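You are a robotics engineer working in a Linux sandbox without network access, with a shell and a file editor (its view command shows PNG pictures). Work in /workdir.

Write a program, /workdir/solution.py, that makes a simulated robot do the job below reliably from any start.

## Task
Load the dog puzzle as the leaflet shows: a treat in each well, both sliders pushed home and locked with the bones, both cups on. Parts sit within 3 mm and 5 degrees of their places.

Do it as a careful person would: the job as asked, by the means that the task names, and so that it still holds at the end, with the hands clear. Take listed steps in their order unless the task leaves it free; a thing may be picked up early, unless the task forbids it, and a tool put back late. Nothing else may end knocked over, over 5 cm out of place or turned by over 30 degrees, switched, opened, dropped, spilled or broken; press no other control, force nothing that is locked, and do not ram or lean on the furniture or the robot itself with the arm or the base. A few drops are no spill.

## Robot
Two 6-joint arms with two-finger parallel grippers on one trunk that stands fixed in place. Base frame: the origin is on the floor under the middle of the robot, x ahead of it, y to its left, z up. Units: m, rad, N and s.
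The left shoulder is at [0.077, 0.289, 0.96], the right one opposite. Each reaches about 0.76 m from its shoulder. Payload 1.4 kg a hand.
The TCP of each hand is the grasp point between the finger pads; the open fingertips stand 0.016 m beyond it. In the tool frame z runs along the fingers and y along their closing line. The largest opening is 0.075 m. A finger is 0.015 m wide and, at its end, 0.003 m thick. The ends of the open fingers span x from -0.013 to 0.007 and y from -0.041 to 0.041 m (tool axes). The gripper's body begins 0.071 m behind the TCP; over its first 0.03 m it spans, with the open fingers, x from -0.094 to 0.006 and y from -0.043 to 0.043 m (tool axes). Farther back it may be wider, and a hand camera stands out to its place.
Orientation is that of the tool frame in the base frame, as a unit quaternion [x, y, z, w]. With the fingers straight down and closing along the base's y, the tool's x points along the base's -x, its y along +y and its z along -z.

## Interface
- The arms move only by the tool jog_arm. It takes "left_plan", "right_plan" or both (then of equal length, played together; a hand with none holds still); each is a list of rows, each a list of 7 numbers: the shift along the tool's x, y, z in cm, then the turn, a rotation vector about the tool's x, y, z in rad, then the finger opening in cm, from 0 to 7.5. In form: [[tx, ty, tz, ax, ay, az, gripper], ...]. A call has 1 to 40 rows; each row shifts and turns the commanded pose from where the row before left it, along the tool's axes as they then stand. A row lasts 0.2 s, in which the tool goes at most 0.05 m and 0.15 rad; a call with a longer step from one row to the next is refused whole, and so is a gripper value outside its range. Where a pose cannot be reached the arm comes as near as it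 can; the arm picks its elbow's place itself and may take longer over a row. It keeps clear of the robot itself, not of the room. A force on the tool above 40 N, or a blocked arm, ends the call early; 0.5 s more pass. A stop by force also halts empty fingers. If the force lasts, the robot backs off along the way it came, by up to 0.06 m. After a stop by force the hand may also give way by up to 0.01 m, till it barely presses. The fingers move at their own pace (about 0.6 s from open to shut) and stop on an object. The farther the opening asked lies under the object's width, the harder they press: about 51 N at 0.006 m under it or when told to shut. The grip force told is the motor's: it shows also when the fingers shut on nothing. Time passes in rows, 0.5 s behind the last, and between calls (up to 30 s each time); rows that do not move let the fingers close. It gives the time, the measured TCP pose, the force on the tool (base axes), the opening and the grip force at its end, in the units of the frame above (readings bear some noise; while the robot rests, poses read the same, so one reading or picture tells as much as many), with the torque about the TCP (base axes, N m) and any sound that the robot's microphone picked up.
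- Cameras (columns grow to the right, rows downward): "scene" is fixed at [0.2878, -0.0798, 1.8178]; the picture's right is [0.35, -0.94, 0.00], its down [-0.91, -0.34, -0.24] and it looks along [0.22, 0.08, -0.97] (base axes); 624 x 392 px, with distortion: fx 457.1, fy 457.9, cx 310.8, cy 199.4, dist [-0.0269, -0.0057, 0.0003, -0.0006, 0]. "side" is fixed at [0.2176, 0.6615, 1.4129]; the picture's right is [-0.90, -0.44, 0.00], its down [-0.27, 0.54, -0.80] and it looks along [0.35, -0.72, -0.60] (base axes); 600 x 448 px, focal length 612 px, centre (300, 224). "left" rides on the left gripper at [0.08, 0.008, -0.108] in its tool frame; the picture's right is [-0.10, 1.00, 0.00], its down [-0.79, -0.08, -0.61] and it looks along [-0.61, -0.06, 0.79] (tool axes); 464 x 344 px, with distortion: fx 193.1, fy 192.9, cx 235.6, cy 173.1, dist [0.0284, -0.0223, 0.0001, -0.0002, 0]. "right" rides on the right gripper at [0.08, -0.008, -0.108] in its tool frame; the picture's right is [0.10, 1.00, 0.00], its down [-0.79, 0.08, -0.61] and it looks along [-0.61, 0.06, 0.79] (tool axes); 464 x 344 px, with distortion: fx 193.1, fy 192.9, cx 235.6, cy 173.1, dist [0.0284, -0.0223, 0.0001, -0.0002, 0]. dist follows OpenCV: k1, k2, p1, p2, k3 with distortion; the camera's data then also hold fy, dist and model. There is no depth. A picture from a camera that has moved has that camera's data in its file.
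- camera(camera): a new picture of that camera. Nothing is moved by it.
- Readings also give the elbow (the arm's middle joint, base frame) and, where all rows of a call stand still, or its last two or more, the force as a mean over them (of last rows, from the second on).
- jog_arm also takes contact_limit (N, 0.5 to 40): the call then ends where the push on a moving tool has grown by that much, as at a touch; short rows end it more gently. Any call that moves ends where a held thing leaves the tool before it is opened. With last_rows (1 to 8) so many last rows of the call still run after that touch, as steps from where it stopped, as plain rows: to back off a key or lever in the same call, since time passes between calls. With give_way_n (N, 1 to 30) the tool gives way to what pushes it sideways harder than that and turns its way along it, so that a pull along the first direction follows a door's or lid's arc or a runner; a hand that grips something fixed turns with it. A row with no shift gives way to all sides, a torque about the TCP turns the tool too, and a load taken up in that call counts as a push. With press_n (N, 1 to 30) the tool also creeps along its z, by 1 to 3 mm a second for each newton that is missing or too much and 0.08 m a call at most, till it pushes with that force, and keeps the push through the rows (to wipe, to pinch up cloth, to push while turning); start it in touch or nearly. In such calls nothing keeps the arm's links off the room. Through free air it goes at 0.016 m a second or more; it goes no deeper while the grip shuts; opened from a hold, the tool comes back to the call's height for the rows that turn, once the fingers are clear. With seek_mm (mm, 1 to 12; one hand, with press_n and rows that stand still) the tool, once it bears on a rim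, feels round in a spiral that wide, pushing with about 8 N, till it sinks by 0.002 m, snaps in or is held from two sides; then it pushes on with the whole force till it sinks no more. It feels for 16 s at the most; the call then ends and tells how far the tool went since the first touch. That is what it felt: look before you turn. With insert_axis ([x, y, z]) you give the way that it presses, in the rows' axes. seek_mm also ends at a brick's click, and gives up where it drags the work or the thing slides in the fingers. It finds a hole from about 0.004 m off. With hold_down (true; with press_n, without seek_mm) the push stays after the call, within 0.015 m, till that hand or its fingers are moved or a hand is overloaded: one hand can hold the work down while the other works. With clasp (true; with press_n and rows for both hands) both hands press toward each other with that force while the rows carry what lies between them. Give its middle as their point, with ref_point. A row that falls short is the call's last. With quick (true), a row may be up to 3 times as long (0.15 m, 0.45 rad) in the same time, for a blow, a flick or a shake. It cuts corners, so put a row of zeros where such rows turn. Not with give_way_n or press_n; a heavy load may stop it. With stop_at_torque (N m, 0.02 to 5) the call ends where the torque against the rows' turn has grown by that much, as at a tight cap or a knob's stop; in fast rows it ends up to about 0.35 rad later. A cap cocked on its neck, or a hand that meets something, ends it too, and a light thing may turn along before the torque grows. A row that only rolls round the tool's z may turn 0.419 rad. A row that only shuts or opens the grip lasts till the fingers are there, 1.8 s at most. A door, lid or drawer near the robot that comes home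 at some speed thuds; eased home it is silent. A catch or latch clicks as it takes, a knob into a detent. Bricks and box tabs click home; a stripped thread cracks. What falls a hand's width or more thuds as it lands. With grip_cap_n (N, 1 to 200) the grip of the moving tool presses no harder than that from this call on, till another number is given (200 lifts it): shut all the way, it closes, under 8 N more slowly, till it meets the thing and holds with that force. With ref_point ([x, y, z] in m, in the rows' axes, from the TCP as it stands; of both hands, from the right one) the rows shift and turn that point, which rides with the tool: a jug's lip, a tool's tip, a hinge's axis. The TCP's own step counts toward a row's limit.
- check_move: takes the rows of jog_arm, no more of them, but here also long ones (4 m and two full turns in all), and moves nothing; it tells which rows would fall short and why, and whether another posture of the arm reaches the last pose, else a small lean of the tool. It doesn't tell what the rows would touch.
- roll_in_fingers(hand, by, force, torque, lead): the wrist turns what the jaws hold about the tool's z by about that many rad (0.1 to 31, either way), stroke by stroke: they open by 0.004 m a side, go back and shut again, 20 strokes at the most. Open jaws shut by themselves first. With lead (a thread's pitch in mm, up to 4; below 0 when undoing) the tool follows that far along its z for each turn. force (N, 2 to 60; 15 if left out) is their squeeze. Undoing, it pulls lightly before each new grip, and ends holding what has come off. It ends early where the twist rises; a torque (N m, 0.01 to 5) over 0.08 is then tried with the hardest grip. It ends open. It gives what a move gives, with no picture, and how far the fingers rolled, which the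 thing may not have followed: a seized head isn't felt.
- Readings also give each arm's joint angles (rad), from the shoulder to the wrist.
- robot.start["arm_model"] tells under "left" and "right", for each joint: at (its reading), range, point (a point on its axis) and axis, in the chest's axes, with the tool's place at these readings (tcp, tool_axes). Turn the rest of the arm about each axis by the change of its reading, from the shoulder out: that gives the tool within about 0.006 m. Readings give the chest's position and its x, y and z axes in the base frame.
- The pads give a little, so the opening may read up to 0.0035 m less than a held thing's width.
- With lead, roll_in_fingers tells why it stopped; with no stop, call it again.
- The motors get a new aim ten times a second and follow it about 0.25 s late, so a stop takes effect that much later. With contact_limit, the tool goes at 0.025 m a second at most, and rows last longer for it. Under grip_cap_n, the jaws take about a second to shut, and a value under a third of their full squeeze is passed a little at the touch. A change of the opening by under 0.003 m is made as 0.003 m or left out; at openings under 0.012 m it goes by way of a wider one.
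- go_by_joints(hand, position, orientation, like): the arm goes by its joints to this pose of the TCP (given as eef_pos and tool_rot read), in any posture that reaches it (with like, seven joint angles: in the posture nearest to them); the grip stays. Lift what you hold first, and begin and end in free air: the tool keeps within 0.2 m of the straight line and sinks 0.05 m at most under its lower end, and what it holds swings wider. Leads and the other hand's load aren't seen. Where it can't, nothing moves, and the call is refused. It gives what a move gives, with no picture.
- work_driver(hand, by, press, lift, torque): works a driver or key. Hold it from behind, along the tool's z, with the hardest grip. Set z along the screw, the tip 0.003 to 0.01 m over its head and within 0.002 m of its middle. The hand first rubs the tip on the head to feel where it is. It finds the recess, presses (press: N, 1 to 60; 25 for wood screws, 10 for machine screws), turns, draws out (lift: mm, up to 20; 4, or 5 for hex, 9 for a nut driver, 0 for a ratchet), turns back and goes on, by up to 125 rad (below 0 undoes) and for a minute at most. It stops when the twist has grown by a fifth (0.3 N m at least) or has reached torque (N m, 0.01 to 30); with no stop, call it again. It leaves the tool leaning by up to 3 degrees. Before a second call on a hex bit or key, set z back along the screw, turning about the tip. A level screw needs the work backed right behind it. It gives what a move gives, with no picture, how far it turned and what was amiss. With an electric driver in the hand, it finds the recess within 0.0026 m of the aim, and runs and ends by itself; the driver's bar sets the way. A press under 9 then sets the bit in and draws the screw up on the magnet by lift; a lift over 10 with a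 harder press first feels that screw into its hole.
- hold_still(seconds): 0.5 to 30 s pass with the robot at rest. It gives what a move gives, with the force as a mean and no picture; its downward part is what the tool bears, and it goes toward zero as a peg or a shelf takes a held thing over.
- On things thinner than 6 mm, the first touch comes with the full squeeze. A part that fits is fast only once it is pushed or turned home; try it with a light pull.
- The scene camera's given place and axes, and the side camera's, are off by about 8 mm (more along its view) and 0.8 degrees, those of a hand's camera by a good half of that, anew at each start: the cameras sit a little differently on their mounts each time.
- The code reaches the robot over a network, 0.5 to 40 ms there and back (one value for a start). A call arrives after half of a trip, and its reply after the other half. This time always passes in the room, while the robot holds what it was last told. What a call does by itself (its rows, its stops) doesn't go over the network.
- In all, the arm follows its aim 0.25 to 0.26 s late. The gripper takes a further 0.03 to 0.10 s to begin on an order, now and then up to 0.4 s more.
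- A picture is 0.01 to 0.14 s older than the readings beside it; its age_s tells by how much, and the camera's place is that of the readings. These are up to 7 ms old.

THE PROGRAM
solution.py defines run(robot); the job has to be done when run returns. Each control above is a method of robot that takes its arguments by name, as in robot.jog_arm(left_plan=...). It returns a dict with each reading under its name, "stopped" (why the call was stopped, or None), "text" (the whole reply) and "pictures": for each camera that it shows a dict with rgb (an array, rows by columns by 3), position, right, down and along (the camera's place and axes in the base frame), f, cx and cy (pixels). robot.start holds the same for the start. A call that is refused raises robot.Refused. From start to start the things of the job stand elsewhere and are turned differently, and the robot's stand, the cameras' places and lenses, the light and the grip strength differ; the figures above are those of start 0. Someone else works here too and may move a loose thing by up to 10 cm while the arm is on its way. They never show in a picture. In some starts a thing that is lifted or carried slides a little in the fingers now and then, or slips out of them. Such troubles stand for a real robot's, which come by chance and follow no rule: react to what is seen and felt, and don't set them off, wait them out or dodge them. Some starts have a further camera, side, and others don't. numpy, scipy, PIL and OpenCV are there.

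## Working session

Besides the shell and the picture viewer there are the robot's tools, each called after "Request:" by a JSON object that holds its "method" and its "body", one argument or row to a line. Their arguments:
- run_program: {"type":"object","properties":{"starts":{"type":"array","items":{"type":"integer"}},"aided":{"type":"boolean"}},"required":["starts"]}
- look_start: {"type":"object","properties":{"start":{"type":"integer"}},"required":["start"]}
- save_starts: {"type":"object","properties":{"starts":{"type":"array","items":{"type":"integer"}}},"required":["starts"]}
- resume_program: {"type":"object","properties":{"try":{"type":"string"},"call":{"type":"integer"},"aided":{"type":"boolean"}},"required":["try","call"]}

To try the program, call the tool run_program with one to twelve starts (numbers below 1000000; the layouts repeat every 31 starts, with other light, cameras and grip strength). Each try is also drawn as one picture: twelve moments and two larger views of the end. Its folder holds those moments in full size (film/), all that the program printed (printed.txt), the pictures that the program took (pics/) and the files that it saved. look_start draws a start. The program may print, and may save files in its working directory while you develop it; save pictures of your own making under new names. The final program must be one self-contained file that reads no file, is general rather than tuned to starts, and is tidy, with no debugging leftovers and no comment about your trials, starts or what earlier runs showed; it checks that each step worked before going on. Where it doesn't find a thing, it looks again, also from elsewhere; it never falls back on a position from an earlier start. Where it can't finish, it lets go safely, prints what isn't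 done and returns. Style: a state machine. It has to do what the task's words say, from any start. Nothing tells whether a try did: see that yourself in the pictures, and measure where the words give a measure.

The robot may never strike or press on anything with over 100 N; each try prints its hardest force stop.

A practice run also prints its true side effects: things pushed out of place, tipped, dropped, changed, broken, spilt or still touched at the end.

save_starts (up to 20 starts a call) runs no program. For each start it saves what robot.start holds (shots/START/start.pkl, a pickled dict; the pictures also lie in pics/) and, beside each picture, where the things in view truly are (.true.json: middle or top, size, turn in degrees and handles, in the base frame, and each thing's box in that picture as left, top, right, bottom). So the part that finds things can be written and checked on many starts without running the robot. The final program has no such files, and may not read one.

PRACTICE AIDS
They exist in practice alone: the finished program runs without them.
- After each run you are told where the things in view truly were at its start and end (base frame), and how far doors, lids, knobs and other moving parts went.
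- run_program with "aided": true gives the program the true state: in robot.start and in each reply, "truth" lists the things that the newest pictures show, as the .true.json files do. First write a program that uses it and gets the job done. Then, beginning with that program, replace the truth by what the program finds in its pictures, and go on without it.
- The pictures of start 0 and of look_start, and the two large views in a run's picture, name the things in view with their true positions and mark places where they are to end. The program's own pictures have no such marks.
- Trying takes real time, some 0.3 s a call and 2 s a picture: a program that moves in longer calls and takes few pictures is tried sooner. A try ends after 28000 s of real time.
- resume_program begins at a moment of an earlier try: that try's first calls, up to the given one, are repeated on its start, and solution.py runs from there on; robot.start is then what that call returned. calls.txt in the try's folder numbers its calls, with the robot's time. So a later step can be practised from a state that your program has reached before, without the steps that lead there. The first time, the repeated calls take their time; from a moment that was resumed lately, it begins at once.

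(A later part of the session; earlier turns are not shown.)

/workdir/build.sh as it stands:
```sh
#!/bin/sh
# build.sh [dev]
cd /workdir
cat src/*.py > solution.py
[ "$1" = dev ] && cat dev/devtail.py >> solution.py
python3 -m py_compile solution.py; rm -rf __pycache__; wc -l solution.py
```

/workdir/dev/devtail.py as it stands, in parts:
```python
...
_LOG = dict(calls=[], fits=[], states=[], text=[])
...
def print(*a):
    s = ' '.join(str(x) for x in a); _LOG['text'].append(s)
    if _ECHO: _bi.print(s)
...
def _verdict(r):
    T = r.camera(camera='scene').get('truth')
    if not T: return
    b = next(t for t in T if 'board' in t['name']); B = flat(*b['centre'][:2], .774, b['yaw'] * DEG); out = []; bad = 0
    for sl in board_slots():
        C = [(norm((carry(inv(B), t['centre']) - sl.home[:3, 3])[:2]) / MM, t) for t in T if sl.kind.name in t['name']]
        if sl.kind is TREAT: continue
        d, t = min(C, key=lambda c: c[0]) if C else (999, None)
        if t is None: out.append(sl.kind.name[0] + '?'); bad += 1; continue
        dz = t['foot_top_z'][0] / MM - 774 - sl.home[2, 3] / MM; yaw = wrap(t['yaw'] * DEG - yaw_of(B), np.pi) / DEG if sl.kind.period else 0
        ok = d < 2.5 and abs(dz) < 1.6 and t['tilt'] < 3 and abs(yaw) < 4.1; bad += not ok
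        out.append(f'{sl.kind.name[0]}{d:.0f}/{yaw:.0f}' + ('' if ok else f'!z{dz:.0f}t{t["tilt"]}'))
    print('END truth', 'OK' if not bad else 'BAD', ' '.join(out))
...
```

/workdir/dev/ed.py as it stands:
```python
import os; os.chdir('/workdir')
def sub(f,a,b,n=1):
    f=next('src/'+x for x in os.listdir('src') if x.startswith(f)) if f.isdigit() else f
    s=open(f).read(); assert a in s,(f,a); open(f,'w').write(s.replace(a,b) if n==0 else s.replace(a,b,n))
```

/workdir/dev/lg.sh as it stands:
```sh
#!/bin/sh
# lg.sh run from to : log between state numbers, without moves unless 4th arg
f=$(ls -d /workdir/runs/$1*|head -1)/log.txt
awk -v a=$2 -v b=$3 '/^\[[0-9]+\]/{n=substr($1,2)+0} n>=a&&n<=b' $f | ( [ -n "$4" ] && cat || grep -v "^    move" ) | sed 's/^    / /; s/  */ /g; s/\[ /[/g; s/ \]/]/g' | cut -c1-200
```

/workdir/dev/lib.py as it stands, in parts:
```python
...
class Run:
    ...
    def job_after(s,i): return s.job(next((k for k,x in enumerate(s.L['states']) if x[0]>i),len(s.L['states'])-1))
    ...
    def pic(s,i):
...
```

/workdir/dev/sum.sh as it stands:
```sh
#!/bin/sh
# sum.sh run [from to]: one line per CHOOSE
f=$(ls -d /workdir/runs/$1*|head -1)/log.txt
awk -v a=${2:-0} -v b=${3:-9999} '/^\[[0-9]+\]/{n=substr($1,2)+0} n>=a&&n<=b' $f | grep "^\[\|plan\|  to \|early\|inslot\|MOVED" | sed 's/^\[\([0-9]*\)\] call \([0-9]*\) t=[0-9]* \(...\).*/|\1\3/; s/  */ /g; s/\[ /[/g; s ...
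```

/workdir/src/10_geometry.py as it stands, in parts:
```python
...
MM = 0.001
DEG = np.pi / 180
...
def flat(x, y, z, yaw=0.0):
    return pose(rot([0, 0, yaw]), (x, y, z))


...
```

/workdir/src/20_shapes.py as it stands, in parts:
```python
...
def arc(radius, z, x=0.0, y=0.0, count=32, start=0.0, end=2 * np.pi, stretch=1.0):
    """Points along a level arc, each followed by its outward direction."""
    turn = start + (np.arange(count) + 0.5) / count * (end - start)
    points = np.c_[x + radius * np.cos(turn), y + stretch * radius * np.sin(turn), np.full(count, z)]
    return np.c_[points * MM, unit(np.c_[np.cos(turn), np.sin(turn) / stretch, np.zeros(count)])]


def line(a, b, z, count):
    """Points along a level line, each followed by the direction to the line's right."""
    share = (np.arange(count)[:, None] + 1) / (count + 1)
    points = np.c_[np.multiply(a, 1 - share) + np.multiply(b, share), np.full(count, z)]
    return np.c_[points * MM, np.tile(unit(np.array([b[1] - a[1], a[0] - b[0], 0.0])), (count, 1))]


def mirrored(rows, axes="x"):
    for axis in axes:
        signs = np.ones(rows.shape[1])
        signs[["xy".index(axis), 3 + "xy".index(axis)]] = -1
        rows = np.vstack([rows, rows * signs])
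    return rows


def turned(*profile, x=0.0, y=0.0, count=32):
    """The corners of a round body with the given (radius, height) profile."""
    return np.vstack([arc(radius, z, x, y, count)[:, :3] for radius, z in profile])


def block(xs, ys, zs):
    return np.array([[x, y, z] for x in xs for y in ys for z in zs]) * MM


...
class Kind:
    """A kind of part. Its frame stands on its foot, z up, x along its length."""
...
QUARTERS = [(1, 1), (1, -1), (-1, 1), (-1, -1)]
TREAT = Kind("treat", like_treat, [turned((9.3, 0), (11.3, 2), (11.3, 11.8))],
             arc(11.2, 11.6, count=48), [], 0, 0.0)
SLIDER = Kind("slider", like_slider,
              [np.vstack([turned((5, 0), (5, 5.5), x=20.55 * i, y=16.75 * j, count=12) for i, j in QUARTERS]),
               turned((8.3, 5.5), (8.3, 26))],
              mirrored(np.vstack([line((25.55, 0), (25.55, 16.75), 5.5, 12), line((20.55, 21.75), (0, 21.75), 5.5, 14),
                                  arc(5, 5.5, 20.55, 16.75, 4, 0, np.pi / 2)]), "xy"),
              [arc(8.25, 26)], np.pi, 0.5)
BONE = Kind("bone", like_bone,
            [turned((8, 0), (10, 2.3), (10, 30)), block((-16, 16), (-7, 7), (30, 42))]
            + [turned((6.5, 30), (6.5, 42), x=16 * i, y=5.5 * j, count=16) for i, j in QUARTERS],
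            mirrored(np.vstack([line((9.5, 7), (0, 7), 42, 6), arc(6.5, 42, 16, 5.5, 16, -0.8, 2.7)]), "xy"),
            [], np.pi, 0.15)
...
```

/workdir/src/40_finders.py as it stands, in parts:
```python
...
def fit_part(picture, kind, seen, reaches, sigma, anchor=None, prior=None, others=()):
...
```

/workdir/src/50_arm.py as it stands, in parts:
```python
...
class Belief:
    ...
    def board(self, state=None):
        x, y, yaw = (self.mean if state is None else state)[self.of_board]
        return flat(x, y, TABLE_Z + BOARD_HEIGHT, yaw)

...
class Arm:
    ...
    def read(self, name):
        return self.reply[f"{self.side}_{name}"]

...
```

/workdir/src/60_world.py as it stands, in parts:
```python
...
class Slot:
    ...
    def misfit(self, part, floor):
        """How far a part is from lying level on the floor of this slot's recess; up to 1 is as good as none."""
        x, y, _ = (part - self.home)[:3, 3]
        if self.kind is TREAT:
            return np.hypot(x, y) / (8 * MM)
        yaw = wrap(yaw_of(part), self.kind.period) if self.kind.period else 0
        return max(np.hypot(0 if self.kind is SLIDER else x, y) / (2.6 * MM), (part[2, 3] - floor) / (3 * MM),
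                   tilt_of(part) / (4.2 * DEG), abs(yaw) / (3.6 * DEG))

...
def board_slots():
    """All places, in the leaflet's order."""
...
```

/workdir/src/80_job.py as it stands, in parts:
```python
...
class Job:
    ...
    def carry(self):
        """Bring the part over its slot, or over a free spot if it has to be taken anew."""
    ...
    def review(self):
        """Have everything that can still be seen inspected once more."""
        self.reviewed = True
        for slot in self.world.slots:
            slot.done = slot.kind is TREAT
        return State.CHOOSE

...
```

View /workdir/v/a.png

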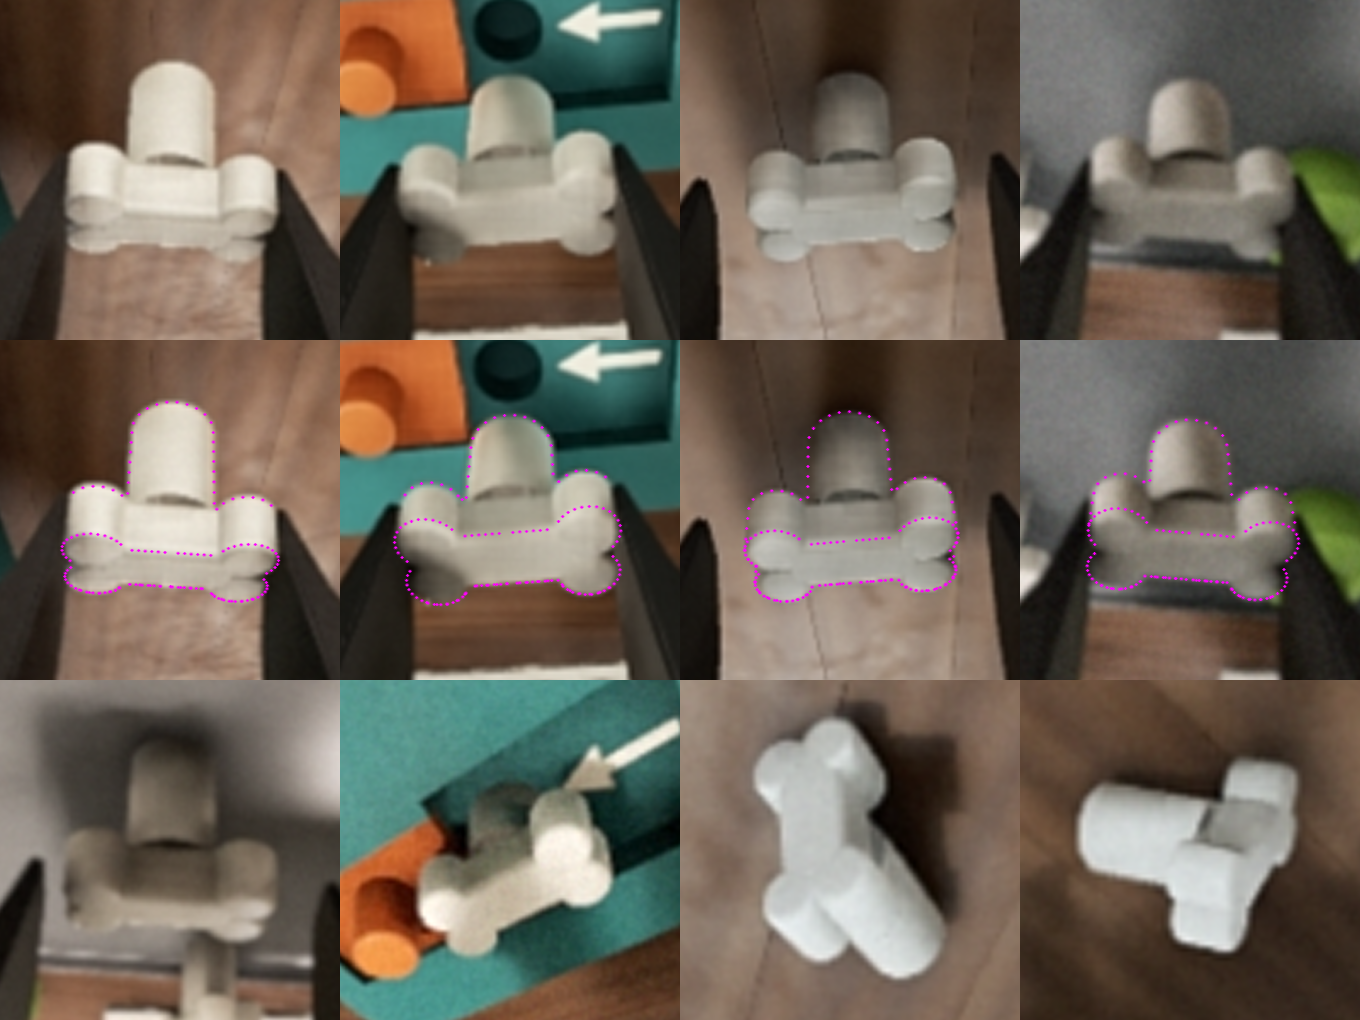

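```bash
cd /workdir/dev && cat > z9.py <<'E'
from lib import *
obs=[]
for run in ('013_start3','013_start5','013_start9','013_start15','013_start14','013_start0','011_start4','013_start6','013_start7','011_start1'):
    R=Run(run); c={}
    for f in R.fits:
        if f[1]=='bone' and f[7]>.4 and f[3][2,3]<.19 and f[7]>c.get(f[0],[0]*8)[7]: c[f[0]]=f
    for f in list(c.values())[::2]:
        p=R.pic(f[0]); p.board=R.job_after(f[0]).belief.board(); obs.append((p,f[3].astype(float)))
print(len(obs))
def T(pr,ch,h0,H,w,lx,ly,lr,f):
    return Kind("bone", like_bone,[turned((pr-ch,0),(pr, ch), (pr, h0)), block((-lx, lx), (-w, w), (h0+f/3, H-f/3))]+ [turned((lr-f,h0),(lr, h0+f), (lr, H-f),(lr-f,H), x=lx * i, y=ly * j, count=16) for i, j in QUARTERS],
      mirrored(np.vstack([line((9.5, w-f/3), (0, w-f/3), H-f/3, 6), arc(lr-f/3, H-f/3, lx, ly, 16, -0.8, 2.7)]), "xy"),[], np.pi, 0.15)
def ev(K):
    F=[fit_part(p,K,s,(3,2,2),[.01,.01,.1,.008,.008,.001]) for p,s in obs]
    return np.mean([f.merit for f in F])
print('old',ev(BONE))
a=np.array([9.8,1.8,30,42,6.9,15.7,5.2,6.3,1.]); best=ev(T(*a)); print(a,best)
for it in range(2):
  for k,st in enumerate([.2,.6,.4,0,.3,.25,.25,.25,.5]):
    for sg in (1,-1):
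        while st:
            b=a.copy(); b[k]+=sg*st
            if b[8]<.05: break
            v=ev(T(*b))
            if v<=best+.001: break
            a,best=b,v; print(a,round(best,3))
E
time python3 z9.py
```

```text
110
old 0.5963121303932634
[ 9.8  1.8 30.  42.   6.9 15.7  5.2  6.3  1. ] 0.4877267685249044
[ 9.8  2.4 30.  42.   6.9 15.7  5.2  6.3  1. ] 0.496
[ 9.8  3.  30.  42.   6.9 15.7  5.2  6.3  1. ] 0.498
[ 9.8  3.  29.6 42.   6.9 15.7  5.2  6.3  1. ] 0.518
[ 9.8  3.  29.2 42.   6.9 15.7  5.2  6.3  1. ] 0.531
[ 9.8   3.   29.2  42.    6.9  15.45  5.2   6.3   1.  ] 0.537
[ 9.8   3.   29.2  42.    6.9  15.45  5.45  6.3   1.  ] 0.558
[ 9.8   3.   29.2  42.    6.9  15.45  5.7   6.3   1.  ] 0.569
[ 9.8   3.   29.2  42.    6.9  15.45  5.7   6.55  1.  ] 0.571
[10.    3.   29.2  42.    6.9  15.45  5.7   6.55  1.  ] 0.572
[10.    3.   29.2  42.    6.9  15.7   5.7   6.55  1.  ] 0.578
real	1m50.341s
user	1m50.251s
sys	0m0.272s
```

```bash
cd /workdir/dev && python3 - <<'E'
from ed import *
sub('60','abs(yaw) / (3.6 * DEG))','abs(yaw) / (3.2 * DEG))')
sub('80','''        """Have everything that can still be seen inspected once more."""
        self.reviewed = True
        for slot in self.world.slots:
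            slot.done = slot.kind is TREAT''','''        """Have the parts that a passing hand could have moved inspected once more."""
        self.reviewed = True
        for slot in self.world.slots:
            slot.done = slot.kind in (TREAT, SLIDER)''')
s=open('dev/devtail.py').read()
s=s.replace("""    for sl in board_slots():
        C =""","""    seen = {}
    for n, k, o in _LOG['calls']:
        TT = o.get('truth') or []; bb = next((t for t in TT if 'board' in t['name']), None)
        for t in TT:
            if bb and 'treat' in t['name']:
                loc = carry(inv(flat(*bb['centre'][:2], .774, bb['yaw'] * DEG)), t['centre'])
                for sl in board_slots()[:4]:
                    d = norm((loc - sl.home[:3, 3])[:2]) / MM
                    if d < 12: seen[sl.name] = f't{d:.0f}' + ('!' if d > 3 or t['tilt'] > 5 else '')
    out += list(seen.values()); bad += len(seen) < 4 or '!' in ''.join(out)
    for sl in board_slots():
        C =""")
open('dev/devtail.py','w').write(s)
E
cd .. && ./build.sh dev
```

```text
2037 solution.py
```

Request:
{"method": "run_program", "body": {
  "starts": [8,10,11,12,13,16,17,18,19,20,21,22],
  "aided": true
}}

```text
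start 8: the program ran to its end; ended at 1005 s after 525 calls; force stops 0; side effects: none; picture: runs/014_start8/film.png
truly, at the start (base frame, m): dog puzzle board middle [0.473, 0.136, 0.757], turned -88.0 degrees; liver treat middle [0.431, -0.102, 0.75], turned -90.0 degrees; liver treat middle [0.431, -0.154, 0.75], turned -90.0 degrees; liver treat middle [0.431, -0.206, 0.75], turned -90.0 degrees; liver treat middle [0.307, -0.093, 0.746], turned -87.0 degrees; puzzle slider middle [0.499, -0.112, 0.757], turned -90.0 degrees; puzzle cup middle [0.571, -0.12, 0.766], turned -90.0 degrees; locking bone middle [0.487, -0.18, 0.765], turned -90.0 degrees; puzzle slider middle [0.499, -0.248, 0.757], turned -90.0 degrees; puzzle cup middle [0.562, -0.249, 0.766], turned 5.0 degrees; locking bone middle [0.643, -0.158, 0.761], turned 111.0 degrees; puzzle parts tray middle [0.505, -0.18, 0.746], turned -90.0 degrees
truly, at the end (base frame, m): dog puzzle board middle [0.473, 0.136, 0.757], turned -88.0 degrees; liver treat middle [0.43, 0.046, 0.766], turned -79.0 degrees; liver treat middle [0.524, 0.026, 0.755], turned -88.0 degrees; liver treat middle [0.516, 0.249, 0.755], turned 12.0 degrees; liver treat middle [0.422, 0.222, 0.766], turned -36.0 degrees; puzzle slider middle [0.522, 0.025, 0.777], turned 92.0 degrees; puzzle cup middle [0.423, 0.224, 0.79], turned -39.0 degrees; locking bone middle [0.517, 0.211, 0.77], turned 92.0 degrees; puzzle slider middle [0.516, 0.25, 0.777], turned 92.0 degrees; puzzle cup middle [0.428, 0.047, 0.79], turned 76.0 degrees; locking bone middle [0.522, 0.064, 0.77], turned -88.0 degrees; small yellow t-shirt middle [0.562, 0.491, 0.774], its own corners (two of the hem, then the upper outer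 ends) [[0.562, 0.422, 0.742], [0.562, 0.479, 0.741], [0.656, 0.52, 0.741], [0.48, 0.432, 0.745]], the middle of its top edge [0.567, 0.582, 0.741], 21% lying open; puzzle parts tray middle [0.505, -0.18, 0.746], turned -90.0 degrees
The puzzle is loaded.
END truth OK t0 t2 t1 t1 s1/0 s1/0 b1/0 b0/0 c2/0 c1/0
END cpu 63s clock 1005.0 calls 525 pics 159

start 10: the program ran to its end; ended at 719 s after 389 calls; force stops 0; side effects: none; picture: runs/014_start10/film.png
truly, at the start (base frame, m): dog puzzle board middle [0.49, 0.285, 0.757], turned -90.0 degrees; liver treat middle [0.444, 0.049, 0.75], turned -148.0 degrees; liver treat middle [0.431, -0.004, 0.75], turned -90.0 degrees; liver treat middle [0.431, -0.056, 0.75], turned -90.0 degrees; liver treat middle [0.322, -0.065, 0.746], turned 119.0 degrees; puzzle slider middle [0.499, 0.038, 0.757], turned -90.0 degrees; puzzle cup middle [0.587, 0.044, 0.766], turned 145.0 degrees; locking bone middle [0.487, -0.03, 0.765], turned -90.0 degrees; puzzle slider middle [0.499, -0.098, 0.757], turned -90.0 degrees; puzzle cup middle [0.571, -0.09, 0.766], turned -90.0 degrees; locking bone middle [0.674, -0.065, 0.761], turned 108.0 degrees; puzzle parts tray middle [0.505, -0.03, 0.746], turned -90.0 degrees; dog puzzle leaflet middle [0.775, 0.218, 0.873], turned -93.0 degrees
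truly, at the end (base frame, m): dog puzzle board middle [0.49, 0.285, 0.757], turned -90.0 degrees; liver treat middle [0.442, 0.373, 0.766], turned -100.0 degrees; liver treat middle [0.442, 0.197, 0.766], turned -112.0 degrees; liver treat middle [0.535, 0.173, 0.755], turned -41.0 degrees; liver treat middle [0.536, 0.396, 0.755], turned 148.0 degrees; puzzle slider middle [0.537, 0.172, 0.777], turned -90.0 degrees; puzzle cup middle [0.442, 0.372, 0.79], turned -179.0 degrees; locking bone middle [0.536, 0.359, 0.77], turned -90.0 degrees; puzzle slider middle [0.537, 0.398, 0.777], turned 90.0 degrees; puzzle cup middle [0.441, 0.196, 0.79], turned -27.0 degrees; locking bone middle [0.536, 0.212, 0.77], turned 89.0 degrees; small yellow t-shirt middle [0.562, 0.641, 0.774], its own corners (two of the hem, then the upper outer ends) [[0.562, 0.572, 0.742], [0.562, 0.629, 0.741], [0.656, 0.67, 0.741], [0.48, 0.582, 0.745]], the middle of its top edge [0.567, 0.732, 0.741], 21% lying open
The puzzle is loaded.
END truth OK t0 t0 t1 t1 s1/0 s1/0 b1/0 b1/-1 c1/0 c1/0
END cpu 48s clock 719.2 calls 389 pics 122

start 11: the program ran to its end; ended at 876 s after 453 calls; force stops 0; side effects: none; picture: runs/014_start11/film.png
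truly, at the start (base frame, m): dog puzzle board middle [0.472, 0.188, 0.757], turned -87.0 degrees; liver treat middle [0.413, -0.039, 0.75], turned 132.0 degrees; liver treat middle [0.412, -0.11, 0.75], turned 108.0 degrees; liver treat middle [0.431, -0.156, 0.75], turned -90.0 degrees; liver treat middle [0.299, -0.184, 0.746], turned -79.0 degrees; puzzle slider middle [0.499, -0.062, 0.757], turned -90.0 degrees; puzzle cup middle [0.571, -0.07, 0.766], turned -90.0 degrees; locking bone middle [0.525, -0.129, 0.765], turned -173.0 degrees; puzzle slider middle [0.499, -0.198, 0.757], turned -90.0 degrees; puzzle cup middle [0.659, -0.209, 0.762], turned -126.0 degrees; locking bone middle [0.634, -0.096, 0.761], turned -173.0 degrees; puzzle parts tray middle [0.505, -0.13, 0.746], turned -90.0 degrees
truly, at the end (base frame, m): dog puzzle board middle [0.472, 0.188, 0.757], turned -87.0 degrees; liver treat middle [0.418, 0.274, 0.766], turned 114.0 degrees; liver treat middle [0.524, 0.078, 0.755], turned 100.0 degrees; liver treat middle [0.426, 0.098, 0.766], turned -49.0 degrees; liver treat middle [0.511, 0.301, 0.755], turned -19.0 degrees; puzzle slider middle [0.524, 0.077, 0.777], turned -87.0 degrees; puzzle cup middle [0.429, 0.097, 0.79], turned -65.0 degrees; locking bone middle [0.514, 0.264, 0.77], turned 93.0 degrees; puzzle slider middle [0.513, 0.303, 0.777], turned 93.0 degrees; puzzle cup middle [0.42, 0.274, 0.79], turned -54.0 degrees; locking bone middle [0.521, 0.116, 0.77], turned -87.0 degrees; small yellow t-shirt middle [0.562, 0.541, 0.774], its own corners (two of the hem, then the upper outer ends) [[0.562, 0.472, 0.742], [0.562, 0.529, 0.741], [0.656, 0.57, 0.741], [0.48, 0.482, 0.745]], the middle of its top edge [0.567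, 0.632, 0.741], 21% lying open; puzzle parts tray middle [0.505, -0.13, 0.746], turned -90.0 degrees
The puzzle is loaded.
END truth OK t2 t2 t1 t1 s1/0 s1/0 b0/0 b1/0 c1/0 c1/0
END cpu 67s clock 876.1 calls 453 pics 140

start 12: the program ran to its end; ended at 1091 s after 539 calls; force stops 0; side effects: none; picture: runs/014_start12/film.png
truly, at the start (base frame, m): dog puzzle board middle [0.49, 0.185, 0.757], turned -90.0 degrees; liver treat middle [0.431, -0.052, 0.75], turned -90.0 degrees; liver treat middle [0.431, -0.104, 0.75], turned -90.0 degrees; liver treat middle [0.431, -0.156, 0.75], turned -90.0 degrees; liver treat middle [0.405, -0.224, 0.75], turned 44.0 degrees; puzzle slider middle [0.48, -0.036, 0.757], turned 95.0 degrees; puzzle cup middle [0.562, -0.067, 0.766], turned -2.0 degrees; locking bone middle [0.521, -0.131, 0.765], turned -130.0 degrees; puzzle slider middle [0.499, -0.198, 0.757], turned -90.0 degrees; puzzle cup middle [0.647, -0.153, 0.762], turned -37.0 degrees; locking bone middle [0.583, -0.195, 0.765], turned 96.0 degrees; puzzle parts tray middle [0.505, -0.13, 0.746], turned -90.0 degrees
truly, at the end (base frame, m): dog puzzle board middle [0.49, 0.185, 0.757], turned -90.0 degrees; liver treat middle [0.442, 0.273, 0.766], turned -69.0 degrees; liver treat middle [0.443, 0.098, 0.766], turned -70.0 degrees; liver treat middle [0.539, 0.297, 0.755], turned 30.0 degrees; liver treat middle [0.538, 0.072, 0.755], turned 116.0 degrees; puzzle slider middle [0.537, 0.072, 0.777], turned 90.0 degrees; puzzle cup middle [0.442, 0.098, 0.79], turned 27.0 degrees; locking bone middle [0.536, 0.259, 0.77], turned 90.0 degrees; puzzle slider middle [0.536, 0.298, 0.777], turned 90.0 degrees; puzzle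 cup middle [0.443, 0.272, 0.79], turned 34.0 degrees; locking bone middle [0.536, 0.112, 0.77], turned -90.0 degrees; small yellow t-shirt middle [0.562, 0.541, 0.774], its own corners (two of the hem, then the upper outer ends) [[0.562, 0.472, 0.742], [0.562, 0.529, 0.741], [0.656, 0.57, 0.741], [0.48, 0.482, 0.745]], the middle of its top edge [0.567, 0.632, 0.741], 21% lying open; puzzle parts tray middle [0.505, -0.13, 0.746], turned -90.0 degrees
The puzzle is loaded.
END truth BAD t0 t2 t3! t2 s0/0 s1/0 b0/0 b1/0 c1/0 c1/0
END cpu 68s clock 1090.5 calls 539 pics 154

start 13: the program ran to its end; ended at 984 s after 495 calls; force stops 1, the hardest at 40 N; side effects: none; picture: runs/014_start13/film.png
truly, at the start (base frame, m): dog puzzle board middle [0.48, 0.185, 0.757], turned -82.0 degrees; liver treat middle [0.413, -0.047, 0.75], turned 179.0 degrees; liver treat middle [0.431, -0.104, 0.75], turned -90.0 degrees; liver treat middle [0.431, -0.156, 0.75], turned -90.0 degrees; liver treat middle [0.416, -0.21, 0.75], turned -62.0 degrees; puzzle slider middle [0.499, -0.062, 0.757], turned -90.0 degrees; puzzle cup middle [0.571, -0.07, 0.766], turned -90.0 degrees; locking bone middle [0.487, -0.13, 0.765], turned -90.0 degrees; puzzle slider middle [0.499, -0.198, 0.757], turned -90.0 degrees; puzzle cup middle [0.571, -0.19, 0.766], turned -90.0 degrees; locking bone middle [0.671, -0.185, 0.761], turned 23.0 degrees; puzzle parts tray middle [0.505, -0.13, 0.746], turned -90.0 degrees
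truly, at the end (base frame, m): dog puzzle board middle [0.497, 0.18, 0.757], turned -75.0 degrees; liver treat middle [0.511, 0.301, 0.755], turned 178.0 degrees; liver treat middle [0.428, 0.254, 0.766], turned -47.0 degrees; liver treat middle [0.471, 0.082, 0.766], turned -67.0 degrees; liver treat middle [0.571, 0.083, 0.755], turned 41.0 degrees; puzzle slider middle [0.569, 0.082, 0.777], turned -75.0 degrees; puzzle cup middle [0.427, 0.252, 0.79], turned -35.0 degrees; locking bone middle [0.523, 0.263, 0.77], turned 105.0 degrees; puzzle slider middle [0.513, 0.301, 0.777], turned 105.0 degrees; puzzle cup middle [0.473, 0.084, 0.79], turned -56.0 degrees; locking bone middle [0.56, 0.12, 0.77], turned 105.0 degrees; small yellow t-shirt middle [0.562, 0.541, 0.774], its own corners (two of the hem, then the upper outer ends) [[0.562, 0.472, 0.742], [0.562, 0.529, 0.741], [0.656, 0.57, 0.741], [0.48, 0.482, 0.745]], the middle of its top edge [0.567, 0.632, 0.741], 21% lying open; puzzle parts tray middle [0.505, -0.13, 0.746], turned -90.0 degrees
carry ended early: stopped in row 15 (left hand): the held thing left the tool; the commanded pose is now the measured one
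grasp ended early: the treat is not between the fingers
insert ended early: stopped in row 3 (left hand): the force on the tool passed its limit at 40 N (the readings are from after the stop); the commanded pose is now the measured one
The puzzle is loaded.
END truth OK t2 t2 t2 t1 s1/0 s2/0 b1/0 b1/0 c1/0 c1/0
END cpu 81s clock 983.8 calls 495 pics 154

start 16: the program ran to its end; ended at 1058 s after 514 calls; force stops 0; side effects: none; picture: runs/014_start16/film.png
truly, at the start (base frame, m): dog puzzle board middle [0.49, 0.235, 0.757], turned -90.0 degrees; liver treat middle [0.414, -0.017, 0.75], turned -1.0 degrees; liver treat middle [0.431, -0.054, 0.75], turned -90.0 degrees; liver treat middle [0.405, -0.107, 0.75], turned -88.0 degrees; liver treat middle [0.309, -0.166, 0.746], turned 124.0 degrees; puzzle slider middle [0.474, 0.012, 0.757], turned -151.0 degrees; puzzle cup middle [0.571, -0.02, 0.766], turned -90.0 degrees; locking bone middle [0.492, -0.067, 0.765], turned 38.0 degrees; puzzle slider middle [0.499, -0.148, 0.757], turned -90.0 degrees; puzzle cup middle [0.577, -0.119, 0.766], turned -35.0 degrees; locking bone middle [0.678, -0.136, 0.761], turned 40.0 degrees; puzzle parts tray middle [0.505, -0.08, 0.746], turned -90.0 degrees
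truly, at the end (base frame, m): dog puzzle board middle [0.49, 0.235, 0.757], turned -90.0 degrees; liver treat middle [0.442, 0.322, 0.766], turned -1.0 degrees; liver treat middle [0.443, 0.147, 0.766], turned -70.0 degrees; liver treat middle [0.536, 0.347, 0.755], turned -78.0 degrees; liver treat middle [0.538, 0.122, 0.755], turned -145.0 degrees; puzzle slider middle [0.537, 0.348, 0.777], turned -90.0 degrees; puzzle cup middle [0.443, 0.322, 0.79], turned -30.0 degrees; locking bone middle [0.536, 0.308, 0.77], turned 90.0 degrees; puzzle slider middle [0.537, 0.122, 0.777], turned 90.0 degrees; puzzle cup middle [0.443, 0.148, 0.79], turned -5.0 degrees; locking bone middle [0.536, 0.162, 0.77], turned 90.0 degrees; small yellow t-shirt middle [0.562, 0.591, 0.774], its own corners (two of the hem, then the upper outer ends) [[0.562, 0.522, 0.742], [0.562, 0.579, 0.741], [0.656, 0.62, 0.741], [0.48, 0.532, 0.745]], the middle of its top edge [0.567, 0.682, 0.741], 21% lying open
grasp ended early: the treat is not between the fingers
The puzzle is loaded.
END truth OK t1 t1 t0 t2 s1/0 s1/0 b1/0 b1/0 c1/0 c2/0
END cpu 110s clock 1057.8 calls 514 pics 167

start 17: the program ran to its end; ended at 789 s after 418 calls; force stops 0; side effects: none; picture: runs/014_start17/film.png
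truly, at the start (base frame, m): dog puzzle board middle [0.474, 0.285, 0.757], turned 123.0 degrees; liver treat middle [0.423, 0.033, 0.75], turned -89.0 degrees; liver treat middle [0.431, -0.004, 0.75], turned -90.0 degrees; liver treat middle [0.448, -0.047, 0.75], turned 9.0 degrees; liver treat middle [0.325, -0.065, 0.746], turned -132.0 degrees; puzzle slider middle [0.499, 0.047, 0.757], turned 82.0 degrees; puzzle cup middle [0.571, 0.03, 0.766], turned -90.0 degrees; locking bone middle [0.487, -0.03, 0.765], turned -90.0 degrees; puzzle slider middle [0.499, -0.098, 0.757], turned -90.0 degrees; puzzle cup middle [0.579, -0.115, 0.766], turned -117.0 degrees; locking bone middle [0.67, -0.059, 0.761], turned -120.0 degrees; puzzle parts tray middle [0.505, -0.03, 0.746], turned -90.0 degrees
truly, at the end (base frame, m): dog puzzle board middle [0.474, 0.285, 0.757], turned 123.0 degrees; liver treat middle [0.374, 0.354, 0.755], turned -37.0 degrees; liver treat middle [0.496, 0.166, 0.755], turned -49.0 degrees; liver treat middle [0.562, 0.238, 0.766], turned -9.0 degrees; liver treat middle [0.466, 0.384, 0.766], turned -70.0 degrees; puzzle slider middle [0.375, 0.356, 0.777], turned 123.0 degrees; puzzle cup middle [0.563, 0.236, 0.79], turned -67.0 degrees; locking bone middle [0.395, 0.322, 0.77], turned -58.0 degrees; puzzle slider middle [0.496, 0.165, 0.777], turned -57.0 degrees; puzzle cup middle [0.467, 0.385, 0.79], turned -24.0 degrees; locking bone middle [0.474, 0.198, 0.77], turned -57.0 degrees; small yellow t-shirt middle [0.562, 0.641, 0.774], its own corners (two of the hem, then the upper outer ends) [[0.562, 0.572, 0.742], [0.562, 0.629, 0.741], [0.656, 0.67, 0.741], [0.48, 0.582, 0.745]], the middle of its top edge [0.567,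 0.732, 0.741], 21% lying open
The puzzle is loaded.
END truth OK t1 t0 t0 t1 s1/0 s2/0 b1/0 b1/-1 c2/0 c0/0
END cpu 54s clock 789.2 calls 418 pics 131

start 18: the program ran to its end; ended at 747 s after 392 calls; force stops 0; side effects: none; picture: runs/014_start18/film.png
truly, at the start (base frame, m): dog puzzle board middle [0.484, 0.289, 0.757], turned -96.0 degrees; liver treat middle [0.406, 0.039, 0.75], turned -84.0 degrees; liver treat middle [0.431, -0.004, 0.75], turned -90.0 degrees; liver treat middle [0.413, -0.065, 0.75], turned 154.0 degrees; liver treat middle [0.336, -0.083, 0.746], turned -164.0 degrees; puzzle slider middle [0.499, 0.038, 0.757], turned -90.0 degrees; puzzle cup middle [0.669, -0.093, 0.762], turned -123.0 degrees; locking bone middle [0.487, -0.03, 0.765], turned -90.0 degrees; puzzle slider middle [0.499, -0.098, 0.757], turned -90.0 degrees; puzzle cup middle [0.571, -0.09, 0.766], turned -90.0 degrees; locking bone middle [0.635, 0.008, 0.761], turned -44.0 degrees; puzzle parts tray middle [0.505, -0.03, 0.746], turned -90.0 degrees
truly, at the end (base frame, m): dog puzzle board middle [0.484, 0.289, 0.757], turned -96.0 degrees; liver treat middle [0.543, 0.397, 0.755], turned -70.0 degrees; liver treat middle [0.447, 0.38, 0.766], turned -47.0 degrees; liver treat middle [0.427, 0.206, 0.766], turned 137.0 degrees; liver treat middle [0.519, 0.172, 0.755], turned -160.0 degrees; puzzle slider middle [0.519, 0.172, 0.777], turned -96.0 degrees; puzzle cup middle [0.428, 0.207, 0.79], turned -58.0 degrees; locking bone middle [0.523, 0.211, 0.77], turned -96.0 degrees; puzzle slider middle [0.543, 0.397, 0.777], turned 84.0 degrees; puzzle cup middle [0.446, 0.381, 0.79], turned 5.0 degrees; locking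 bone middle [0.537, 0.358, 0.77], turned 84.0 degrees; small yellow t-shirt middle [0.562, 0.641, 0.774], its own corners (two of the hem, then the upper outer ends) [[0.562, 0.572, 0.742], [0.562, 0.629, 0.741], [0.656, 0.67, 0.741], [0.48, 0.582, 0.745]], the middle of its top edge [0.567, 0.732, 0.741], 21% lying open
The puzzle is loaded.
END truth OK t2 t1 t1 t2 s2/0 s1/0 b1/0 b1/0 c1/0 c1/0
END cpu 53s clock 747.4 calls 392 pics 121

start 19: the program ran to its end; ended at 957 s after 493 calls; force stops 0; side effects: none; picture: runs/014_start19/film.png
truly, at the start (base frame, m): dog puzzle board middle [0.49, 0.185, 0.757], turned -90.0 degrees; liver treat middle [0.431, -0.052, 0.75], turned -90.0 degrees; liver treat middle [0.431, -0.104, 0.75], turned -90.0 degrees; liver treat middle [0.524, -0.134, 0.75], turned -6.0 degrees; liver treat middle [0.34, -0.178, 0.746], turned -174.0 degrees; puzzle slider middle [0.499, -0.062, 0.757], turned -90.0 degrees; puzzle cup middle [0.583, -0.061, 0.766], turned -10.0 degrees; locking bone middle [0.487, -0.13, 0.765], turned -90.0 degrees; puzzle slider middle [0.499, -0.198, 0.757], turned -90.0 degrees; puzzle cup middle [0.571, -0.19, 0.766], turned -90.0 degrees; locking bone middle [0.67, -0.195, 0.761], turned 52.0 degrees; puzzle parts tray middle [0.505, -0.13, 0.746], turned -90.0 degrees
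truly, at the end (base frame, m): dog puzzle board middle [0.49, 0.185, 0.757], turned -90.0 degrees; liver treat middle [0.537, 0.297, 0.755], turned -50.0 degrees; liver treat middle [0.44, 0.273, 0.766], turned -10.0 degrees; liver treat middle [0.538, 0.073, 0.755], turned 104.0 degrees; liver treat middle [0.443, 0.098, 0.766], turned -144.0 degrees; puzzle slider middle [0.538, 0.073, 0.777], turned -90.0 degrees; puzzle cup middle [0.443, 0.274, 0.79], turned 40.0 degrees; locking bone middle [0.536, 0.259, 0.77], turned 91.0 degrees; puzzle slider middle [0.536, 0.299, 0.777], turned 90.0 degrees; puzzle cup middle [0.443, 0.097, 0.79], turned -51.0 degrees; locking bone middle [0.537, 0.113, 0.77], turned 90.0 degrees; small yellow t-shirt middle [0.562, 0.541, 0.774], its own corners (two of the hem, then the upper outer ends) [[0.562, 0.472, 0.742], [0.562, 0.529, 0.741], [0.656, 0.57, 0.741], [0.48, 0.482, 0.745]], the middle of its top edge [0.567, 0.632, 0.741], 21% lying open; puzzle parts tray middle [0.505, -0.13, 0.746], turned -90.0 degrees
The puzzle is loaded.
END truth OK t1 t2 t2 t2 s1/0 s2/0 b0/1 b2/0 c2/0 c1/0
END cpu 72s clock 957.0 calls 493 pics 153

start 20: the program ran to its end; ended at 1303 s after 527 calls; force stops 0; side effects: none; picture: runs/014_start20/film.png
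truly, at the start (base frame, m): dog puzzle board middle [0.484, 0.184, 0.757], turned -77.0 degrees; liver treat middle [0.481, -0.052, 0.75], turned -90.0 degrees; liver treat middle [0.481, -0.104, 0.75], turned -90.0 degrees; liver treat middle [0.481, -0.156, 0.75], turned -90.0 degrees; liver treat middle [0.484, -0.235, 0.75], turned 175.0 degrees; puzzle slider middle [0.55, -0.041, 0.757], turned -120.0 degrees; puzzle cup middle [0.621, -0.07, 0.766], turned -90.0 degrees; locking bone middle [0.537, -0.13, 0.765], turned -90.0 degrees; puzzle slider middle [0.549, -0.198, 0.757], turned -90.0 degrees; puzzle cup middle [0.724, -0.202, 0.762], turned 94.0 degrees; locking bone middle [0.61, -0.13, 0.765], turned -90.0 degrees; puzzle parts tray middle [0.555, -0.13, 0.746], turned -90.0 degrees
truly, at the end (base frame, m): dog puzzle board middle [0.484, 0.184, 0.757], turned -77.0 degrees; liver treat middle [0.416, 0.259, 0.766], turned 62.0 degrees; liver treat middle [0.457, 0.087, 0.766], turned -36.0 degrees; liver treat middle [0.503, 0.302, 0.755], turned 2.0 degrees; liver treat middle [0.556, 0.086, 0.755], turned -169.0 degrees; puzzle slider middle [0.554, 0.084, 0.777], turned -77.0 degrees; puzzle cup middle [0.621, -0.07, 0.766], turned -90.0 degrees; locking bone middle [0.512, 0.266, 0.77], turned 103.0 degrees; puzzle slider middle [0.503, 0.305, 0.777], turned 103.0 degrees; puzzle cup middle [0.724, -0.202, 0.762], turned 94.0 degrees; locking bone middle [0.545, 0.123, 0.77], turned 103.0 degrees; small yellow t-shirt middle [0.615, 0.543, 0.773], its own corners (two of the hem, then the upper outer ends) [[0.612, 0.472, 0.742], [0.612, 0.529, 0.741], [0.705, 0.57, 0.741], [0.53, 0.482, 0.745]], the middle of its top edge [0.618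, 0.633, 0.741], 21% lying open; puzzle parts tray middle [0.555, -0.13, 0.746], turned -90.0 degrees
proach ended early: stopped in row 36 (right hand): the arm was blocked; the commanded pose is now the measured one
approach ended early: stopped in row 36 (right hand): the arm was blocked; the commanded pose is now the measured one
approach ended early: stopped in row 36 (right hand): the arm was blocked; the commanded pose is now the measured one
Not done: left cup, right cup
END truth BAD t1 t1 t2 t2 s1/0 s0/0 b0/0 b0/0 c387/0!z-24t0 c228/0!z-24t0
END cpu 160s clock 1299.3 calls 527 pics 162

start 21: the program ran to its end; ended at 739 s after 392 calls; force stops 0; side effects: none; picture: runs/014_start21/film.png
truly, at the start (base frame, m): dog puzzle board middle [0.45, 0.235, 0.757], turned -107.0 degrees; liver treat middle [0.41, -0.006, 0.75], turned 48.0 degrees; liver treat middle [0.431, -0.054, 0.75], turned -90.0 degrees; liver treat middle [0.431, -0.106, 0.75], turned -90.0 degrees; liver treat middle [0.339, -0.121, 0.746], turned -157.0 degrees; puzzle slider middle [0.489, 0.005, 0.757], turned 151.0 degrees; puzzle cup middle [0.585, -0.012, 0.766], turned 13.0 degrees; locking bone middle [0.487, -0.08, 0.765], turned -90.0 degrees; puzzle slider middle [0.499, -0.148, 0.757], turned -90.0 degrees; puzzle cup middle [0.569, -0.121, 0.766], turned -179.0 degrees; locking bone middle [0.667, -0.109, 0.761], turned -64.0 degrees; puzzle parts tray middle [0.505, -0.08, 0.746], turned -90.0 degrees
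truly, at the end (base frame, m): dog puzzle board middle [0.45, 0.235, 0.757], turned -107.0 degrees; liver treat middle [0.462, 0.113, 0.755], turned 21.0 degrees; liver treat middle [0.527, 0.329, 0.755], turned -57.0 degrees; liver treat middle [0.377, 0.166, 0.766], turned -78.0 degrees; liver treat middle [0.431, 0.333, 0.766], turned -95.0 degrees; puzzle slider middle [0.528, 0.329, 0.777], turned -107.0 degrees; puzzle cup middle [0.431, 0.332, 0.79], turned 46.0 degrees; locking bone middle [0.471, 0.151, 0.77], turned 73.0 degrees; puzzle slider middle [0.461, 0.113, 0.777], turned 73.0 degrees; puzzle cup middle [0.379, 0.166, 0.79], turned -145.0 degrees; locking bone middle [0.516, 0.291, 0.77], turned 73.0 degrees; small yellow t-shirt middle [0.562, 0.591, 0.774], its own corners (two of the hem, then the upper outer ends) [[0.562, 0.522, 0.742], [0.562, 0.579, 0.741], [0.656, 0.62, 0.741], [0.48, 0.532, 0.745]], the middle of its top edge [0.567, 0.682, 0.741], 21% lying open
The puzzle is loaded.
END truth OK t2 t0 t1 t2 s1/0 s1/0 b1/0 b2/0 c2/0 c1/0
END cpu 47s clock 738.5 calls 392 pics 122

start 22: the program ran to its end; ended at 247 s after 144 calls; force stops 0; side effects: none; picture: runs/014_start22/film.png
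truly, at the start (base frame, m): dog puzzle board middle [0.385, 0.187, 0.757], turned 154.0 degrees; liver treat middle [0.431, -0.052, 0.75], turned -90.0 degrees; liver treat middle [0.449, -0.12, 0.75], turned 89.0 degrees; liver treat middle [0.409, -0.118, 0.75], turned 15.0 degrees; liver treat middle [0.372, -0.245, 0.746], turned -172.0 degrees; puzzle slider middle [0.499, -0.062, 0.757], turned -90.0 degrees; puzzle cup middle [0.571, -0.07, 0.766], turned -90.0 degrees; locking bone middle [0.487, -0.13, 0.765], turned -90.0 degrees; puzzle slider middle [0.499, -0.198, 0.757], turned -90.0 degrees; puzzle cup middle [0.588, -0.2, 0.766], turned -116.0 degrees; locking bone middle [0.663, -0.11, 0.761], turned 71.0 degrees; puzzle parts tray middle [0.505, -0.13, 0.746], turned -90.0 degrees
truly, at the end (base frame, m): dog puzzle board middle [0.385, 0.187, 0.757], turned 154.0 degrees; liver treat middle [0.329, 0.268, 0.766], turned -55.0 degrees; liver treat middle [0.265, 0.199, 0.755], turned 172.0 degrees; liver treat middle [0.409, -0.118, 0.75], turned 15.0 degrees; liver treat middle [0.372, -0.245, 0.746], turned -172.0 degrees; puzzle slider middle [0.499, -0.062, 0.757], turned -90.0 degrees; puzzle cup middle [0.571, -0.07, 0.766], turned -90.0 degrees; locking bone middle [0.487, -0.13, 0.765], turned -90.0 degrees; puzzle slider middle [0.499, -0.198, 0.757], turned -90.0 degrees; puzzle cup middle [0.588, -0.2, 0.766], turned -116.0 degrees; locking bone middle [0.663, -0.11, 0.761], turned 71.0 degrees; small yellow t-shirt middle [0.562, 0.541, 0.774], its own corners (two of the hem, then the upper outer ends) [[0.562, 0.472, 0.742], [0.562, 0.529, 0.741], [0.656, 0.57, 0.741], [0.48, 0.482, 0.745]], the middle of its top edge [0.567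, 0.632, 0.741], 21% lying open; puzzle parts tray middle [0.505, -0.13, 0.746], turned -90.0 degrees
t of reach, approached as far as the arm can
survey ended early: stopped in row 1 (right hand): the arm was blocked (hand on the robot's body); the commanded pose is now the measured one
Not done: left treat in channel well, right treat in channel well, left treat in cup well, left slider, right slider, left bone, right bone, left cup, right cup
END truth BAD t2 t4! s162/-64!z-20t0 s349/-64!z-20t0 b250/-64!z-5t0 b361/-64!z-5t0 c276/0!z-24t0 c417/0!z-24t0
END cpu 13s clock 246.7 calls 144 pics 33
```

```bash
cd /workdir/dev; ./sum.sh 014_start22; ./lg.sh 014_start22 29 60 m | cut -c1-220 | head -50
```

```text
|0SUR|1CAL BOARD MOVED 14 BOARD MOVED 4|2SUR
3CHO 3.3 L treat [431.2 -59.2] t14 y-40 w 23 |4APP 2.6 L treat [431.2 -55.9] t14 y-40 w 23 |5GRA LIF CAR to R treat in cup well|8INS REL
10CHO|11INS m0.83 [0 0 0 -3.7 -0.3 0 ] True|12CEN|13INS m0.86 [0 0 0 -2.8 -0.1 0 ] True|14CEN|15INS m0.85 [0 0 0 -1.5 1. 0 ] True
16CHO 4.4 R treat [448.5 -123.3] t21 y-10 w 23 |17APP 3.6 R treat [447.7 -124.6] t21 y-10 w 23 |18GRA LIF CAR to R treat in channel well|21INS REL
23CHO|24INS m0.78 [0 0 0 0 -2.8 0 ] True|25CENcentre: R hand out of reach, approached as far as the arm can|26REC|27SURsurvey: R hand out of reach, approached as far as the arm can|28REC|29SURsurvey: R hand out of reach, approached as far as the arm can|30REC|31SURsurvey: R hand out of reach, approached as far as the arm can|32R

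[29] call 111 t=223 SURVEY
survey ended early: right hand out of reach, approached as far as the arm can
[30] call 112 t=224 RECOVER
[31] call 113 t=224 SURVEY
survey ended early: right hand out of reach, approached as far as the arm can
[32] call 114 t=225 RECOVER
[33] call 115 t=226 SURVEY
survey ended early: right hand out of reach, approached as far as the arm can
[34] call 116 t=227 RECOVER
[35] call 117 t=227 SURVEY
survey ended early: right hand out of reach, approached as far as the arm can
[36] call 118 t=228 RECOVER
[37] call 119 t=229 SURVEY
survey ended early: right hand out of reach, approached as far as the arm can
[38] call 120 t=230 RECOVER
[39] call 121 t=230 SURVEY
survey ended early: right hand out of reach, approached as far as the arm can
[40] call 122 t=231 RECOVER
[41] call 123 t=232 SURVEY
survey ended early: right hand out of reach, approached as far as the arm can
[42] call 124 t=233 RECOVER
[43] call 125 t=234 SURVEY
survey ended early: right hand out of reach, approached as far as the arm can
[44] call 126 t=234 RECOVER
[45] call 127 t=235 SURVEY
survey ended early: right hand out of reach, approached as far as the arm can
[46] call 128 t=236 RECOVER
 !! stopped stopped (right hand): the arm was blocked (hand on the robot's body); the commanded pose is now the measured one
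[47] call 129 t=236 SURVEY
 !! stopped stopped in row 1 (right hand): the arm was blocked (hand on the robot's body); the commanded pose is now the measured one
survey ended early: stopped in row 1 (right hand): the arm was blocked (hand on the robot's body); the commanded pose is now the measured one
[48] call 131 t=238 RECOVER
[49] call 132 t=239 SURVEY
survey ended early: right hand out of reach, approached as far as the arm can
[50] call 133 t=239 RECOVER
[51] call 134 t=240 SURVEY
 !! stopped stopped in row 1 (right hand): the arm was blocked (hand on the robot's body); the commanded pose is now the measured one
survey ended early: stopped in row 1 (right hand): the arm was blocked (hand on the robot's body); the commanded pose is now the measured one
[52] call 135 t=241 RECOVER
[53] call 136 t=242 SURVEY
survey ended early: right hand out of reach, approached as far as the arm can
[54] call 137 t=242 RECOVER
[55] call 138 t=243 SURVEY
survey ended early: right hand out of reach, approached as far as the arm can
[56] call 139 t=244 RECOVER
[57] call 140 t=244 SURVEY
 !! stopped stopped in row 1 (right hand): the arm was blocked (hand on the robot's body); the commanded pose is now the measured one
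survey ended early: stopped in row 1 (right hand): the arm was blocked (hand on the robot's body); the commanded pose is now the measured one
[58] call 141 t=245 FINISH
Not done: left treat in channel well, right treat in channel well, left treat in cup well, left slider, right slider, left bone, right bone, left cup, right cup
```

```bash
cd /workdir/dev && ./sum.sh 014_start20 | tail -22 | cut -c1-200; grep -n "early" ../runs/014_start20/log.txt | cut -c1-120 | head -4
```

```text
116CHO|117SUR
118CHO|119SEA BOARD MOVED 4
120CHO 7.9 R bone [588.3 -130.3] t21 y-1 w 45 |121APP 7.9 R bone [595.8 -131.3] t21 y-1 w 45 |122GRA LIF CAR to [280 -40] SET REL
127CHO 3.4 L bone [281.5 -38.6 740 ] t14 y-90 w 45 |128APP 2.8 L bone [281.7 -37.5 740 ] t14 y-89 w 45 |129GRA LIF CAR to R bone|132INS REL
134CHO|135INS m0.73 [0 0 -0.3 -0.4 -1.2 0 ] True
136CHO 4.6 R cup [609. -70.9 744.1] t28 y20 w 18 |137APP|138SUR
139CHO 6.2 R cup [605.6 -65.6] t28 y40 w 18 |140APPapproach: stopped in row 34 (R hand): the arm was blocked; the commanded pose is now the measured one|141REC|142SUR
143CHO 6.2 R cup [605.6 -65.6] t28 y40 w 18 |144APP|145SUR
146CHO 8.0 R cup [605.6 -65.6] t28 y0 w 18 |147APPapproach: stopped in row 31 (R hand): the arm was blocked; the commanded pose is now the measured one|148REC|149SUR
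150CHO 8.0 R cup [605.6 -65.6] t28 y0 w 18 |151APPapproach: stopped in row 31 (R hand): the arm was blocked; the commanded pose is now the measured one|152REC|153SUR
154CHO 8.0 R cup [605.6 -65.6] t28 y0 w 18 |155APPapproach: stopped in row 31 (R hand): the arm was blocked; the commanded pose is now the measured one|156REC|157SUR
158CHO 8.0 R cup [605.6 -65.6] t28 y0 w 18 |159APPapproach: stopped in row 31 (R hand): the arm was blocked; the commanded pose is now the measured one|160REC|161SUR
162CHO 8.0 R cup [605.6 -65.6] t28 y0 w 18 |163APPapproach: stopped in row 31 (R hand): the arm was blocked; the commanded pose is now the measured one|164REC|165SUR
166CHO 8.0 R cup [605.6 -65.6] t28 y0 w 18 |167APPapproach: stopped in row 31 (R hand): the arm was blocked; the commanded pose is now the measured one|168REC|169SUR
170CHO 8.0 R cup [605.6 -65.6] t28 y0 w 18 |171APPapproach: stopped in row 31 (R hand): the arm was blocked; the commanded pose is now the measured one|172REC|173SUR
174CHO 8.0 R cup [605.6 -65.6] t28 y0 w 18 |175APPapproach: stopped in row 31 (R hand): the arm was blocked; the commanded pose is now the measured one|176REC|177SUR
178CHO 8.0 R cup [605.6 -65.6] t28 y0 w 18 |179APP|180SUR
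181CHO 8.7 R cup [704.8 -200 740 ] t42 y10 w 18 |182APP|183SUR
184CHO 10.8 R cup [605.6 -65.6] t28 y50 w 18 |185APPapproach: stopped in row 36 (R hand): the arm was blocked; the commanded pose is now the measured one|186REC|187SUR
188CHO 10.8 R cup [605.6 -65.6] t28 y50 w 18 |189APPapproach: stopped in row 36 (R hand): the arm was blocked; the commanded pose is now the measured one|190REC|191SUR
192CHO 10.8 R cup [605.6 -65.6] t28 y50 w 18 |193APPapproach: stopped in row 36 (R hand): the arm was blocked; the commanded pose is now the measured one|194REC|195SUR|196FIN

89:grasp ended early: the treat is not between the fingers
757:approach ended early: stopped in row 34 (right hand): the arm was blocked; the commanded pose is now the measured on
776:approach ended early: stopped in row 31 (right hand): the arm was blocked; the commanded pose is now the measured on
786:approach ended early: stopped in row 31 (right hand): the arm was blocked; the commanded pose is now the measured on
```

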